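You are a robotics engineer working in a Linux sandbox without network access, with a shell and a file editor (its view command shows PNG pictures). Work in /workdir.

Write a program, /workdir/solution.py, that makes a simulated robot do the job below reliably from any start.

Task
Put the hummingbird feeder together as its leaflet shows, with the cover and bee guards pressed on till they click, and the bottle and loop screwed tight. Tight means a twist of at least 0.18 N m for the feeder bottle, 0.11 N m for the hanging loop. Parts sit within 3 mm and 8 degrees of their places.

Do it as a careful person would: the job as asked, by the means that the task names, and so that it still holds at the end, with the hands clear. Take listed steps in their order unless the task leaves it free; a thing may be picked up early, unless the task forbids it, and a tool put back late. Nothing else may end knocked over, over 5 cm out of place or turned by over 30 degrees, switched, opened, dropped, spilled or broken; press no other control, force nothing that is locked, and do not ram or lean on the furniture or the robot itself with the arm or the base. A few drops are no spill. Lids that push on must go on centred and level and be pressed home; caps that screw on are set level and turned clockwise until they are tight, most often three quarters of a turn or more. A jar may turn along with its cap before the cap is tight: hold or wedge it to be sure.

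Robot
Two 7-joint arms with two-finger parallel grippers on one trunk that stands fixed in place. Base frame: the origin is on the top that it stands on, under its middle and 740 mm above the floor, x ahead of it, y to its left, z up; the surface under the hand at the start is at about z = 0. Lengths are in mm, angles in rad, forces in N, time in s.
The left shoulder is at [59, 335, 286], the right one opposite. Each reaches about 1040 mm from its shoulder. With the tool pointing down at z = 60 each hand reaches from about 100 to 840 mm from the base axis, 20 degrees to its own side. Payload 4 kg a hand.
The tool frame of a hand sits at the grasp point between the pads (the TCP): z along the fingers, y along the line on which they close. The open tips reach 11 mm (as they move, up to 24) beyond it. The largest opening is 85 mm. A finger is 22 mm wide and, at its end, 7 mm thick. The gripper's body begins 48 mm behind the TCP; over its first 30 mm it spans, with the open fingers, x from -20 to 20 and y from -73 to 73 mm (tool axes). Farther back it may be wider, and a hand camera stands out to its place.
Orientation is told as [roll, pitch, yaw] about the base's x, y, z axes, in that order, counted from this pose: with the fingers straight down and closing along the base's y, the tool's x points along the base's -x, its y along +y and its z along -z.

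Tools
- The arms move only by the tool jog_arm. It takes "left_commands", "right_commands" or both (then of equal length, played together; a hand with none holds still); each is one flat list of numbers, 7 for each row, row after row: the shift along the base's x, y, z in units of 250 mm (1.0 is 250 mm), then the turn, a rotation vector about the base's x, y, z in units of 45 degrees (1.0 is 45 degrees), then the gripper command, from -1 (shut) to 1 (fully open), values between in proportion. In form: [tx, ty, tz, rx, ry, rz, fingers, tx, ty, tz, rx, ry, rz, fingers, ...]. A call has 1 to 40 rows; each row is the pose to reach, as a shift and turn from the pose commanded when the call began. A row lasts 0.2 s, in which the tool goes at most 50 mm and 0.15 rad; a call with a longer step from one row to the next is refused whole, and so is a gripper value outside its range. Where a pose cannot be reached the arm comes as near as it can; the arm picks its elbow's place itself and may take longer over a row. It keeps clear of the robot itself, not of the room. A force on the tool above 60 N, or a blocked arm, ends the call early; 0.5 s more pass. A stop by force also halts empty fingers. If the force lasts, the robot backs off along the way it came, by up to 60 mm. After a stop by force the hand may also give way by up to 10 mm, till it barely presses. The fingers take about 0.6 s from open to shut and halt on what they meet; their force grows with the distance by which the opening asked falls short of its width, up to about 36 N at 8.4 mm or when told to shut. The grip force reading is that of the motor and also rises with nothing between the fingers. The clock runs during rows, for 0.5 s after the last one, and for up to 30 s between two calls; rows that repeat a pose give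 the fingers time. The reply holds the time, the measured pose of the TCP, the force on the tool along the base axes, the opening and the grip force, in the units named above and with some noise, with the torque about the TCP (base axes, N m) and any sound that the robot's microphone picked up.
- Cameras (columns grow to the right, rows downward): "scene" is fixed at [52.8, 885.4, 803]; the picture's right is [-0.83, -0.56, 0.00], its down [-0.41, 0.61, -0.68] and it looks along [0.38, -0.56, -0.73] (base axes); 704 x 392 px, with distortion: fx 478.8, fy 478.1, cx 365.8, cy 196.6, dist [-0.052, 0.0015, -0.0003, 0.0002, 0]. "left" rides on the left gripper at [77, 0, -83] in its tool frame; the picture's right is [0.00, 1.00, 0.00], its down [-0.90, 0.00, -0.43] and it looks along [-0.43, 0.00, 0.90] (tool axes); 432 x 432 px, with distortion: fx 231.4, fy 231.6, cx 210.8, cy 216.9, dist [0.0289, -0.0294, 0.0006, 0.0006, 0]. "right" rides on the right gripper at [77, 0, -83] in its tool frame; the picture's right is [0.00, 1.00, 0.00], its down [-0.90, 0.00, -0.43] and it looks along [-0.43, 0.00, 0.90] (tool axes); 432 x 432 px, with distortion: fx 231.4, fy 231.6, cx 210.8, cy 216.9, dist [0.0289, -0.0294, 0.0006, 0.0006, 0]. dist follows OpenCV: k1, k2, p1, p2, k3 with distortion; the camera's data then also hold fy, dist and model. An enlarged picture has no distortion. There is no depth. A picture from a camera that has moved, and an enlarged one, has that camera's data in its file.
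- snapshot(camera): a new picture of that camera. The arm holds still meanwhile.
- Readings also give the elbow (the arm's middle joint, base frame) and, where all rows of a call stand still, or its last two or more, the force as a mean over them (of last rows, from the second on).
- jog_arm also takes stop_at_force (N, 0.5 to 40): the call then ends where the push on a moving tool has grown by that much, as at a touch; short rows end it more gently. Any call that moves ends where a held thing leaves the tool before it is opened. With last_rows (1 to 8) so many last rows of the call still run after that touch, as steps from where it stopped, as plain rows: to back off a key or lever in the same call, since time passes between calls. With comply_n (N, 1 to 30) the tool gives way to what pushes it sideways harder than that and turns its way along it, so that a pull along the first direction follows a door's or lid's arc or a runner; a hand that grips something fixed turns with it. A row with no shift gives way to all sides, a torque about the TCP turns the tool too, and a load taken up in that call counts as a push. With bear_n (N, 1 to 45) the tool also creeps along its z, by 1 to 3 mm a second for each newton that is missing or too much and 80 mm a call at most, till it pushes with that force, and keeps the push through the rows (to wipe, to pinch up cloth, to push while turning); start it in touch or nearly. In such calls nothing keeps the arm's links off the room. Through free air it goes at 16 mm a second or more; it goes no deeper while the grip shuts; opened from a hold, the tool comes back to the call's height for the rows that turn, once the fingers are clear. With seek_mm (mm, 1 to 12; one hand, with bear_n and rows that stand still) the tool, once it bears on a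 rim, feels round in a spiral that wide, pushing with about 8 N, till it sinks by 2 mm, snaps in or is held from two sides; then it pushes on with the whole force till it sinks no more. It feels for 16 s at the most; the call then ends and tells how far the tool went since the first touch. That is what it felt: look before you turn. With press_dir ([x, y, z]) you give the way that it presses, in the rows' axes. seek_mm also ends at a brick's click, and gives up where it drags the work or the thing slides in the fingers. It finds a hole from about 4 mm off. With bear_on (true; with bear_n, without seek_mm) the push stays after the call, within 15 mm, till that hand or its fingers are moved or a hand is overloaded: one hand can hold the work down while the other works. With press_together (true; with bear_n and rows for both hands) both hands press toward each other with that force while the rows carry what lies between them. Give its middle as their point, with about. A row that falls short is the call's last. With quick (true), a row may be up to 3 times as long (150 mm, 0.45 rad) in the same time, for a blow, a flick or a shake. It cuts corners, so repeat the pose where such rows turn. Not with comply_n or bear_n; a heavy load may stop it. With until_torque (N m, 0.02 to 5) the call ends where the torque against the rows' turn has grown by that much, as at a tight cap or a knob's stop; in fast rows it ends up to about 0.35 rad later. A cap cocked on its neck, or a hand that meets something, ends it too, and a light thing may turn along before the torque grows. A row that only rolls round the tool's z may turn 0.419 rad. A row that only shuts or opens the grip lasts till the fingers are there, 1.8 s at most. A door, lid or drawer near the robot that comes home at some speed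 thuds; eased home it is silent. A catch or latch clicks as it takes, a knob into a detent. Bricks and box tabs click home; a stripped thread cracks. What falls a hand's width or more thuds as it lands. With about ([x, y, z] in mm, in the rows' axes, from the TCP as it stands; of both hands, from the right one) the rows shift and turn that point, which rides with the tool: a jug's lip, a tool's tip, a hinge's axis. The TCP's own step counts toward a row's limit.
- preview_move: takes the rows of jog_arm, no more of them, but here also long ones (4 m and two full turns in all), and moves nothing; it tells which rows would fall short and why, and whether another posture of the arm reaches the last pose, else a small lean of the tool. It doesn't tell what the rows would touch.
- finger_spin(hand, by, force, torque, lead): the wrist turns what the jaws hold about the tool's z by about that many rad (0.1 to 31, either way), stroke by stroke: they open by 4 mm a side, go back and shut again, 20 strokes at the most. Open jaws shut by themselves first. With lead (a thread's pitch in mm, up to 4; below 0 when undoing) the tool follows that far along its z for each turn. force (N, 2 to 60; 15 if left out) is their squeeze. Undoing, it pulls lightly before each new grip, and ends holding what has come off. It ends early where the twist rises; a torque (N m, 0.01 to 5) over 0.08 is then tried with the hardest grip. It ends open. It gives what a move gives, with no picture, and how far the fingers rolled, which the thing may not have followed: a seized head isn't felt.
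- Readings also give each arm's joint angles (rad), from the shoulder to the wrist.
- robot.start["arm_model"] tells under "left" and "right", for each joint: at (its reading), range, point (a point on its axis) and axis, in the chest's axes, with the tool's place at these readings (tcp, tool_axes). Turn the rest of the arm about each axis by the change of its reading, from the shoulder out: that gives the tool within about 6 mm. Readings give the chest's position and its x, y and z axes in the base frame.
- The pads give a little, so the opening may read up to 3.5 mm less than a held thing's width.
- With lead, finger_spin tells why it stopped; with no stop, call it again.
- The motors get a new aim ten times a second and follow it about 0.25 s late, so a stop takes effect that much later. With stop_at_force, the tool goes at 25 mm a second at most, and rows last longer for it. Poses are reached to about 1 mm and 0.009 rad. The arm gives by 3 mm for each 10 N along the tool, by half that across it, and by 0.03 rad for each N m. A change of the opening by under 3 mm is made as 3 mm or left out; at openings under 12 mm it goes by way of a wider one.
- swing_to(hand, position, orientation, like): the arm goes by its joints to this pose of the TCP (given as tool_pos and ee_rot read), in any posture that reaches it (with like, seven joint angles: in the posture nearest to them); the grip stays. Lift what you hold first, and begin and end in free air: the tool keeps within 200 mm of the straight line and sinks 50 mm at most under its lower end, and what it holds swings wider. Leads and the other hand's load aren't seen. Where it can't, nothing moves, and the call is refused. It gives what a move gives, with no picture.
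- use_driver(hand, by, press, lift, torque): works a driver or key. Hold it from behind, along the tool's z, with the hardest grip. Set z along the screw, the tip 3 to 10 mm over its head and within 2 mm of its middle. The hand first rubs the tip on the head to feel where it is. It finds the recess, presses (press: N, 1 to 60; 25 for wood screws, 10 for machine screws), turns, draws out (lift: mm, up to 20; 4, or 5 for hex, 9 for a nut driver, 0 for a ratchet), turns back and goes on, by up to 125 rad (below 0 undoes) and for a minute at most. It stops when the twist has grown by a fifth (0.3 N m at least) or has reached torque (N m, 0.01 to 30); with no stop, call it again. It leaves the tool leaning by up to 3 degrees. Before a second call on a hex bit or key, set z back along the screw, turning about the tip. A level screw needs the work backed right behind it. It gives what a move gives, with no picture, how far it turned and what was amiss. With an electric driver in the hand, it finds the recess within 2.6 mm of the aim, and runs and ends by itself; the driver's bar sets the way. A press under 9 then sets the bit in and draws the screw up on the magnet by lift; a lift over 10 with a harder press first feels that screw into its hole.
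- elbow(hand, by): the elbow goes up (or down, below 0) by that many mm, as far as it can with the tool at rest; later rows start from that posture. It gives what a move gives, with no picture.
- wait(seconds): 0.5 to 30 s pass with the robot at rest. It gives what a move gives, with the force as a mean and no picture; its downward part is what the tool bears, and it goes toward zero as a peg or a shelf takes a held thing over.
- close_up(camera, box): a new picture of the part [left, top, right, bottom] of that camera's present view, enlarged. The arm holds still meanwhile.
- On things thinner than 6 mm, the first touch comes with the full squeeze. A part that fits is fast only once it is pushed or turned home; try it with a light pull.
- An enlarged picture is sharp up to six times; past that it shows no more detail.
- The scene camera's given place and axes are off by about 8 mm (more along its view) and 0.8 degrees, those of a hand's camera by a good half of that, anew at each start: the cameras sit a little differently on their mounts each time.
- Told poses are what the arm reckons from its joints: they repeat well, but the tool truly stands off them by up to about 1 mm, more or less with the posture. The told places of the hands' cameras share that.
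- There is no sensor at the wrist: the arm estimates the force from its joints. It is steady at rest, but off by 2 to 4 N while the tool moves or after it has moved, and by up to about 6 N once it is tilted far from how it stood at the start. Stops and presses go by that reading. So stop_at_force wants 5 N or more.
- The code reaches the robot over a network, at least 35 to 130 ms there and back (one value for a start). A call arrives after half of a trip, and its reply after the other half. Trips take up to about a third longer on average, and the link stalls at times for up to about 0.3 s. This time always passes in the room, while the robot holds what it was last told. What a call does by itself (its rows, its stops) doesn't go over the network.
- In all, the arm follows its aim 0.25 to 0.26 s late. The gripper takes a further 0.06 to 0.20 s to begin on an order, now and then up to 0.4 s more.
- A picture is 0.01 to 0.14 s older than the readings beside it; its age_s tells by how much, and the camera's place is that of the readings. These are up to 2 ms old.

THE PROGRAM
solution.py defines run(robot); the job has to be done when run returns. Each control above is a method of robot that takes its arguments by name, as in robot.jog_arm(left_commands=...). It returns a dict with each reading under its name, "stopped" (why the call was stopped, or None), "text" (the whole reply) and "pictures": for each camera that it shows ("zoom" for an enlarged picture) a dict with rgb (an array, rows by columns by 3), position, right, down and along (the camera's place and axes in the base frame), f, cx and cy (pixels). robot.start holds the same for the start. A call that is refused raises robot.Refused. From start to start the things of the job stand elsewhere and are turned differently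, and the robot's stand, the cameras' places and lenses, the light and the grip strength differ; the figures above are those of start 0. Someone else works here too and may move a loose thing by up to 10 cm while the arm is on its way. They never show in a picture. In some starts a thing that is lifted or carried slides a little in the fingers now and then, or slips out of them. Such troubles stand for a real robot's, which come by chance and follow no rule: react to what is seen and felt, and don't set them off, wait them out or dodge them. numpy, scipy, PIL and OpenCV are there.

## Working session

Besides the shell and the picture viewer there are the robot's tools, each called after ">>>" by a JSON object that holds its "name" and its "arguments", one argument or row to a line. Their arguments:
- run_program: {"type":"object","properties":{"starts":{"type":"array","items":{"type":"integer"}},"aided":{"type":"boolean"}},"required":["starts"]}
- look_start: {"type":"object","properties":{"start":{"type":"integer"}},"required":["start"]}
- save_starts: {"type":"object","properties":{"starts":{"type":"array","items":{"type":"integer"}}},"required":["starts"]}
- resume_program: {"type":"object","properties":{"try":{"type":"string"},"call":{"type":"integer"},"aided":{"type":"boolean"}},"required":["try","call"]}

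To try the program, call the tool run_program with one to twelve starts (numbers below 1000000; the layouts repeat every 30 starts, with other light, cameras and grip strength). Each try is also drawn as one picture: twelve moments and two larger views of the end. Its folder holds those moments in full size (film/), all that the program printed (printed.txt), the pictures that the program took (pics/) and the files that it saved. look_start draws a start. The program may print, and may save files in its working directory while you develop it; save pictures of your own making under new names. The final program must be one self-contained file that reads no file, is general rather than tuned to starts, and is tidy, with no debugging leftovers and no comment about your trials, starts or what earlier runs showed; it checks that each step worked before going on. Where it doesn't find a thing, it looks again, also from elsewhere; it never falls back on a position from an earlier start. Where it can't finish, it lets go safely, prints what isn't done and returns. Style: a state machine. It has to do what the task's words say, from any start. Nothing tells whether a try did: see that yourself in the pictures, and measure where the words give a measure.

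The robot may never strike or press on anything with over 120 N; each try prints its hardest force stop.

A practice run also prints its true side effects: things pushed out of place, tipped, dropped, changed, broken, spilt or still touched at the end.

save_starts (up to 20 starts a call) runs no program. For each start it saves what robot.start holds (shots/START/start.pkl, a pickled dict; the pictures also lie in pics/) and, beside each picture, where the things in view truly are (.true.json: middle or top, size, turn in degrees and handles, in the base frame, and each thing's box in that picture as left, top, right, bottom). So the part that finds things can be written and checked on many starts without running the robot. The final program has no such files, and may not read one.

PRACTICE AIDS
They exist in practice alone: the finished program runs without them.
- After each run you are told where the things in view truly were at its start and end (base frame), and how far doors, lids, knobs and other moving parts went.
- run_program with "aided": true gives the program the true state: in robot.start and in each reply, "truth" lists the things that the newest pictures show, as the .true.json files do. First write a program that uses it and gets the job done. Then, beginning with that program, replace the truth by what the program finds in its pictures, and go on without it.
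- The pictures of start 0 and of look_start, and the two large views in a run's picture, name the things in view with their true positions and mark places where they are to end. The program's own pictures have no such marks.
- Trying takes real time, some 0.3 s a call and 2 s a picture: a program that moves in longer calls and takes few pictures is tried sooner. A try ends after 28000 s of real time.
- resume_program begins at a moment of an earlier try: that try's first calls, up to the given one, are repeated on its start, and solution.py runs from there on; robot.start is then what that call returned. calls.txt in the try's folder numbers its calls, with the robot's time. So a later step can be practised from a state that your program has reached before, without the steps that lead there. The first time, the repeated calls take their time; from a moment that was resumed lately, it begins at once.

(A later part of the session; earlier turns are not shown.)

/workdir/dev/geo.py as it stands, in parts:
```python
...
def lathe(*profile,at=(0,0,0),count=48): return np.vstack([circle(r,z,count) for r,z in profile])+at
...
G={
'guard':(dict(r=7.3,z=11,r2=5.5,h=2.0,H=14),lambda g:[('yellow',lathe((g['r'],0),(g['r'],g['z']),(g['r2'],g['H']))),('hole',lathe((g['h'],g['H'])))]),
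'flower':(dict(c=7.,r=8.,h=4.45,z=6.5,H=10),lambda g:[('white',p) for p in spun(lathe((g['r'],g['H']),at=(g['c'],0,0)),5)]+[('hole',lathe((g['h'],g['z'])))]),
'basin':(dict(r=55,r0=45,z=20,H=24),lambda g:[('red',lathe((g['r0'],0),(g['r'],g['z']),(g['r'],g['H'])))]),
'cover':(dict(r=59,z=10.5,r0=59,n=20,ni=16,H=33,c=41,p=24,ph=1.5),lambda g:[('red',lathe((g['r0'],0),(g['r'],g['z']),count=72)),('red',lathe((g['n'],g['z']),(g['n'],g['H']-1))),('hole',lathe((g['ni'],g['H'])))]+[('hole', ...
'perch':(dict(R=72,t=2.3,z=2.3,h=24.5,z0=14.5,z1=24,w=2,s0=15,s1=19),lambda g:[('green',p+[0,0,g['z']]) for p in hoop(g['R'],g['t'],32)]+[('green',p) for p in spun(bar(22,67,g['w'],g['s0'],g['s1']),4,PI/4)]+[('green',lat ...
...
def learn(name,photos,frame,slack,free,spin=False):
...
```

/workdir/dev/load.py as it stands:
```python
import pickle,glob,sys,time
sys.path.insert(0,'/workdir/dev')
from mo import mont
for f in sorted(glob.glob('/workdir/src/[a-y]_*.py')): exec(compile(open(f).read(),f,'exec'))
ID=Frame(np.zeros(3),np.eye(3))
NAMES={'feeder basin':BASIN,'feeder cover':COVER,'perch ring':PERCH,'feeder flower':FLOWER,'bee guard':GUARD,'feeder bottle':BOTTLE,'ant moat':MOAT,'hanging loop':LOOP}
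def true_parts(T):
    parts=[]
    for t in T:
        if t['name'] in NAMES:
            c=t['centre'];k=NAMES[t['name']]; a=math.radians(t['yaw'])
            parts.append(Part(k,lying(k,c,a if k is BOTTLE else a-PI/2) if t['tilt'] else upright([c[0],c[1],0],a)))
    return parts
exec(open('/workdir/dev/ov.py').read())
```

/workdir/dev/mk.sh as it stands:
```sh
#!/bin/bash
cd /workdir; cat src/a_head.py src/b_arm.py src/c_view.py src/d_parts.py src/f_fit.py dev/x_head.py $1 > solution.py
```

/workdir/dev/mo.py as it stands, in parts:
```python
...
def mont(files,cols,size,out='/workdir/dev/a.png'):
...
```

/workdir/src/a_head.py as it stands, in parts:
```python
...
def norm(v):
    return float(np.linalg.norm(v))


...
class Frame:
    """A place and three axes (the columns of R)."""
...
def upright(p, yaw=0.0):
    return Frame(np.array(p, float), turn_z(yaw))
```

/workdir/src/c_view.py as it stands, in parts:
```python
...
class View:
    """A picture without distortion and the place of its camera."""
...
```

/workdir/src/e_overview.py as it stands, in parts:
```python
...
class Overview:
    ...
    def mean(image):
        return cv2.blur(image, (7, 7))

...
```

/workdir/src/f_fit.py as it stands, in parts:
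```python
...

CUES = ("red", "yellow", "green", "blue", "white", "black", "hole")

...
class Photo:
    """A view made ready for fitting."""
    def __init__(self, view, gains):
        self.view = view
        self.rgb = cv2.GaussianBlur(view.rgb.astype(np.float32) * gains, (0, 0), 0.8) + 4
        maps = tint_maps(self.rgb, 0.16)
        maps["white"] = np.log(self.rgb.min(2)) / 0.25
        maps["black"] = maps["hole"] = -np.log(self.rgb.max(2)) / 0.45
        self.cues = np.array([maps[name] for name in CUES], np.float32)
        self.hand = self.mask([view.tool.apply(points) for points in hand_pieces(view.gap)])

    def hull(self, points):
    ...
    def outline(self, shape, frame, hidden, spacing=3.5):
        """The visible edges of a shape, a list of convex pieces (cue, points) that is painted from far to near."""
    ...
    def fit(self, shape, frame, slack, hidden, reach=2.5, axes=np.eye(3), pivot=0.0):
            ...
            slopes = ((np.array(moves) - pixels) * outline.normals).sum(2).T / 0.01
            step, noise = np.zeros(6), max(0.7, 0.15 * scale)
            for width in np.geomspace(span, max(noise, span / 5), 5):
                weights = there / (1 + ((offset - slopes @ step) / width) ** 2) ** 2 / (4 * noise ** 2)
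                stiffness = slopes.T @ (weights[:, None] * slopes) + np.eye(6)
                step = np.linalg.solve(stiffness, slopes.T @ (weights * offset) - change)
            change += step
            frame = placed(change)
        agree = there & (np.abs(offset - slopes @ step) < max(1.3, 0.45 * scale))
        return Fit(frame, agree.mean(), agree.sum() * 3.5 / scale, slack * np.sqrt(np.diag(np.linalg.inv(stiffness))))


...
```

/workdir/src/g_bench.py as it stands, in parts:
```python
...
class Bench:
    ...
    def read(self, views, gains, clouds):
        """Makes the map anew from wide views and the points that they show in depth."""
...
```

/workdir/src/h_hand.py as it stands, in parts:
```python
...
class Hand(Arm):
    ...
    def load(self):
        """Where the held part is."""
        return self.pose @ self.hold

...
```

View /workdir/dev/a.png

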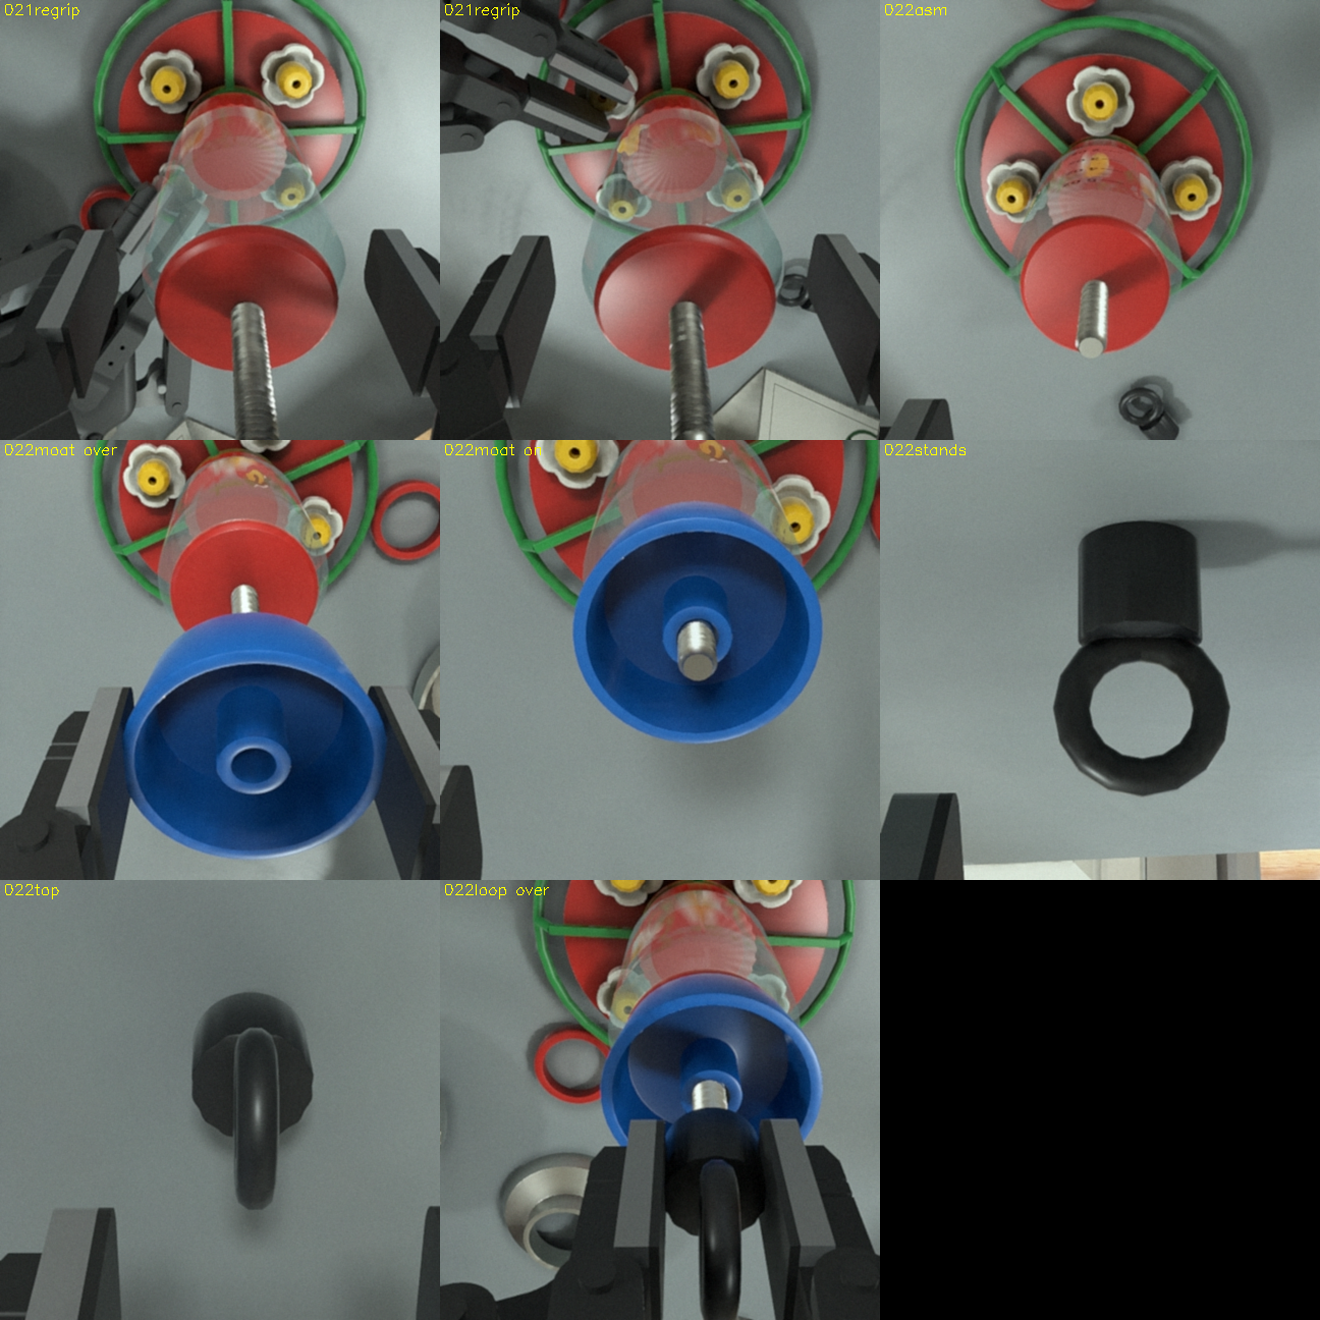

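```bash
cd /workdir; python3 - <<'E'
import re
s=open('src/f_fit.py').read()
s=s.replace('CUES = ("red", "yellow", "green", "blue", "white", "black", "hole")','CUES = ("red", "yellow", "green", "blue", "white", "black", "hole", "rich", "pale")')
s=s.replace('''        maps["black"] = maps["hole"] = -np.log(self.rgb.max(2)) / 0.45
''','''        maps["black"] = maps["hole"] = -np.log(self.rgb.max(2)) / 0.45
        maps["pale"] = self.rgb.min(2) / self.rgb.max(2) / 0.2
        maps["rich"] = -maps["pale"]
''')
s=s.replace('''        agree = there & (np.abs(offset - slopes @ step) < max(1.3, 0.45 * scale))''','''        leeway = 0.4 + 0.009 * np.linalg.norm(outline.points - outline.points.mean(0), axis=1)
        agree = there & (np.abs(offset - slopes @ step) < np.maximum(1.3, leeway * scale))''')
open('src/f_fit.py','w').write(s)
E
cat > dev/t8.py <<'E'
__name__='x'
exec(open('/workdir/dev/geo.py').read())
E0=Frame(np.array([-6.245568991091272, 0.13060617570186187, 0.6282496571910124]),np.array([[0.999990505148054, -0.003890160120206233, 0.001963738266389704], [0.0038818978489611536, 0.9999836711471086, 0.004193841704393452], [-0.001980020916545324, -0.004186178853135164, 0.9999892776544054]]))
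GAINS=np.float32([1.0497076511383057, 0.960493803024292, 0.9940476417541504])
P=pickle.load(open('runs/022_start0/pics.pkl','rb')); Q=pickle.load(open('runs/021_start0/pics.pkl','rb'))
def ph(P,*tags): return [Photo(View(p[1],E0,p[3]),GAINS) for p in P if p[0] in tags]
G['top']=(dict(k=22,k0=106.2,k1=110,k2=21,r=3.7,t=144.3,r2=3,H=145),lambda g:[('rich',lathe((g['k'],g['k0']),(g['k'],g['k1']),(g['k2'],111))),('pale',lathe((g['r'],111.5),(g['r'],g['t']),(g['r2'],g['H'])))])
G['rod']=(dict(r=3.7,t=144.3,r2=3,H=145,m=26.9),lambda g:[('blue',lathe((23.8,111),(g['m'],132.3),(26,133.2))),('pale',lathe((g['r'],133.5),(g['r'],g['t']),(g['r2'],g['H'])))])
for p in P+Q:
    print(p[0],[(t['name'][-6:],t['centre'],t['foot_top_z'],t['tilt']) for t in p[2] if t['name'] in('feeder bottle','ant moat')])
b=[t for t in P[0][2] if t['name']=='feeder bottle'][0]['centre']
ims=learn('top',ph(P,'asm'),upright([*b[:2],38]),(1,1,0,0,0,0),['k','r','k0','H'])
ims+=learn('rod',ph(P,'moat on'),upright([*b[:2],38]),(1,1,0,0,0,0),['r','H','m'])
for i in (0,1):
    t=[t for t in Q[i][2] if t['name']=='feeder bottle'][0]
    ims+=learn('top',ph(Q,'regrip')[i:i+1],upright([*t['centre'][:2],t['foot_top_z'][0]]),(1,1,0,0,0,0),['k','r','k0','k1'])
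mont(ims,2,600)
E
python3 dev/t8.py
```

```text
asm [('t moat', [479.0, 519.0, 11.0], [0.0, 22.0], 0), ('bottle', [417.0, 75.0, 111.0], [38.0, 183.0], 0)]
moat [('t moat', [479.0, 519.0, 11.0], [0.0, 22.0], 0), ('bottle', [417.0, 75.0, 111.0], [38.0, 183.0], 0)]
moat over [('t moat', [410.0, 76.0, 207.0], [195.0, 218.0], 0), ('bottle', [417.0, 75.0, 111.0], [38.0, 183.0], 0)]
moat on [('t moat', [417.0, 74.0, 160.0], [149.0, 171.0], 0), ('bottle', [417.0, 75.0, 110.0], [38.0, 183.0], 0)]
loop [('t moat', [417.0, 74.0, 160.0], [149.0, 171.0], 0), ('bottle', [417.0, 75.0, 110.0], [38.0, 183.0], 0)]
loop held [('t moat', [417.0, 74.0, 160.0], [149.0, 171.0], 0), ('bottle', [417.0, 75.0, 110.0], [38.0, 183.0], 0)]
upright [('t moat', [417.0, 74.0, 160.0], [149.0, 171.0], 0), ('bottle', [417.0, 75.0, 110.0], [38.0, 183.0], 0)]
stands [('t moat', [417.0, 74.0, 160.0], [149.0, 171.0], 0), ('bottle', [417.0, 75.0, 110.0], [38.0, 183.0], 0)]
top [('t moat', [417.0, 74.0, 160.0], [149.0, 171.0], 0), ('bottle', [417.0, 75.0, 110.0], [38.0, 183.0], 0)]
loop over [('t moat', [417.0, 74.0, 160.0], [149.0, 171.0], 0), ('bottle', [417.0, 75.0, 110.0], [38.0, 183.0], 0)]
regrip [('t moat', [479.0, 519.0, 11.0], [0.0, 22.0], 0), ('bottle', [405.0, 78.0, 115.0], [42.0, 187.0], 0)]
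regrip [('t moat', [479.0, 519.0, 11.0], [0.0, 22.0], 0), ('bottle', [404.0, 79.0, 112.0], [39.0, 184.0], 0)]
top [416.14  75.11  38.  ] yaw 0.0 axis [0. 0. 1.] {'k': 22.81, 'k0': 108.31, 'k1': 110.0, 'k2': 21.0, 'r': 3.9, 't': 144.3, 'r2': 3.0, 'H': 145.0} med 0.079
rod [417.06  74.92  38.  ] yaw 0.0 axis [0. 0. 1.] {'r': 4.23, 't': 144.3, 'r2': 3.0, 'H': 145.0, 'm': 26.98} med 0.136
top [405.35  78.85  42.  ] yaw 0.0 axis [0. 0. 1.] {'k': 22.94, 'k0': 106.14, 'k1': 109.58, 'k2': 21.0, 'r': 4.13, 't': 144.3, 'r2': 3.0, 'H': 145.0} med 0.085
top [404.    79.25  39.  ] yaw 0.0 axis [0. 0. 1.] {'k': 22.75, 'k0': 106.83, 'k1': 110.27, 'k2': 21.0, 'r': 3.5, 't': 144.3, 'r2': 3.0, 'H': 145.0} med 0.116
```

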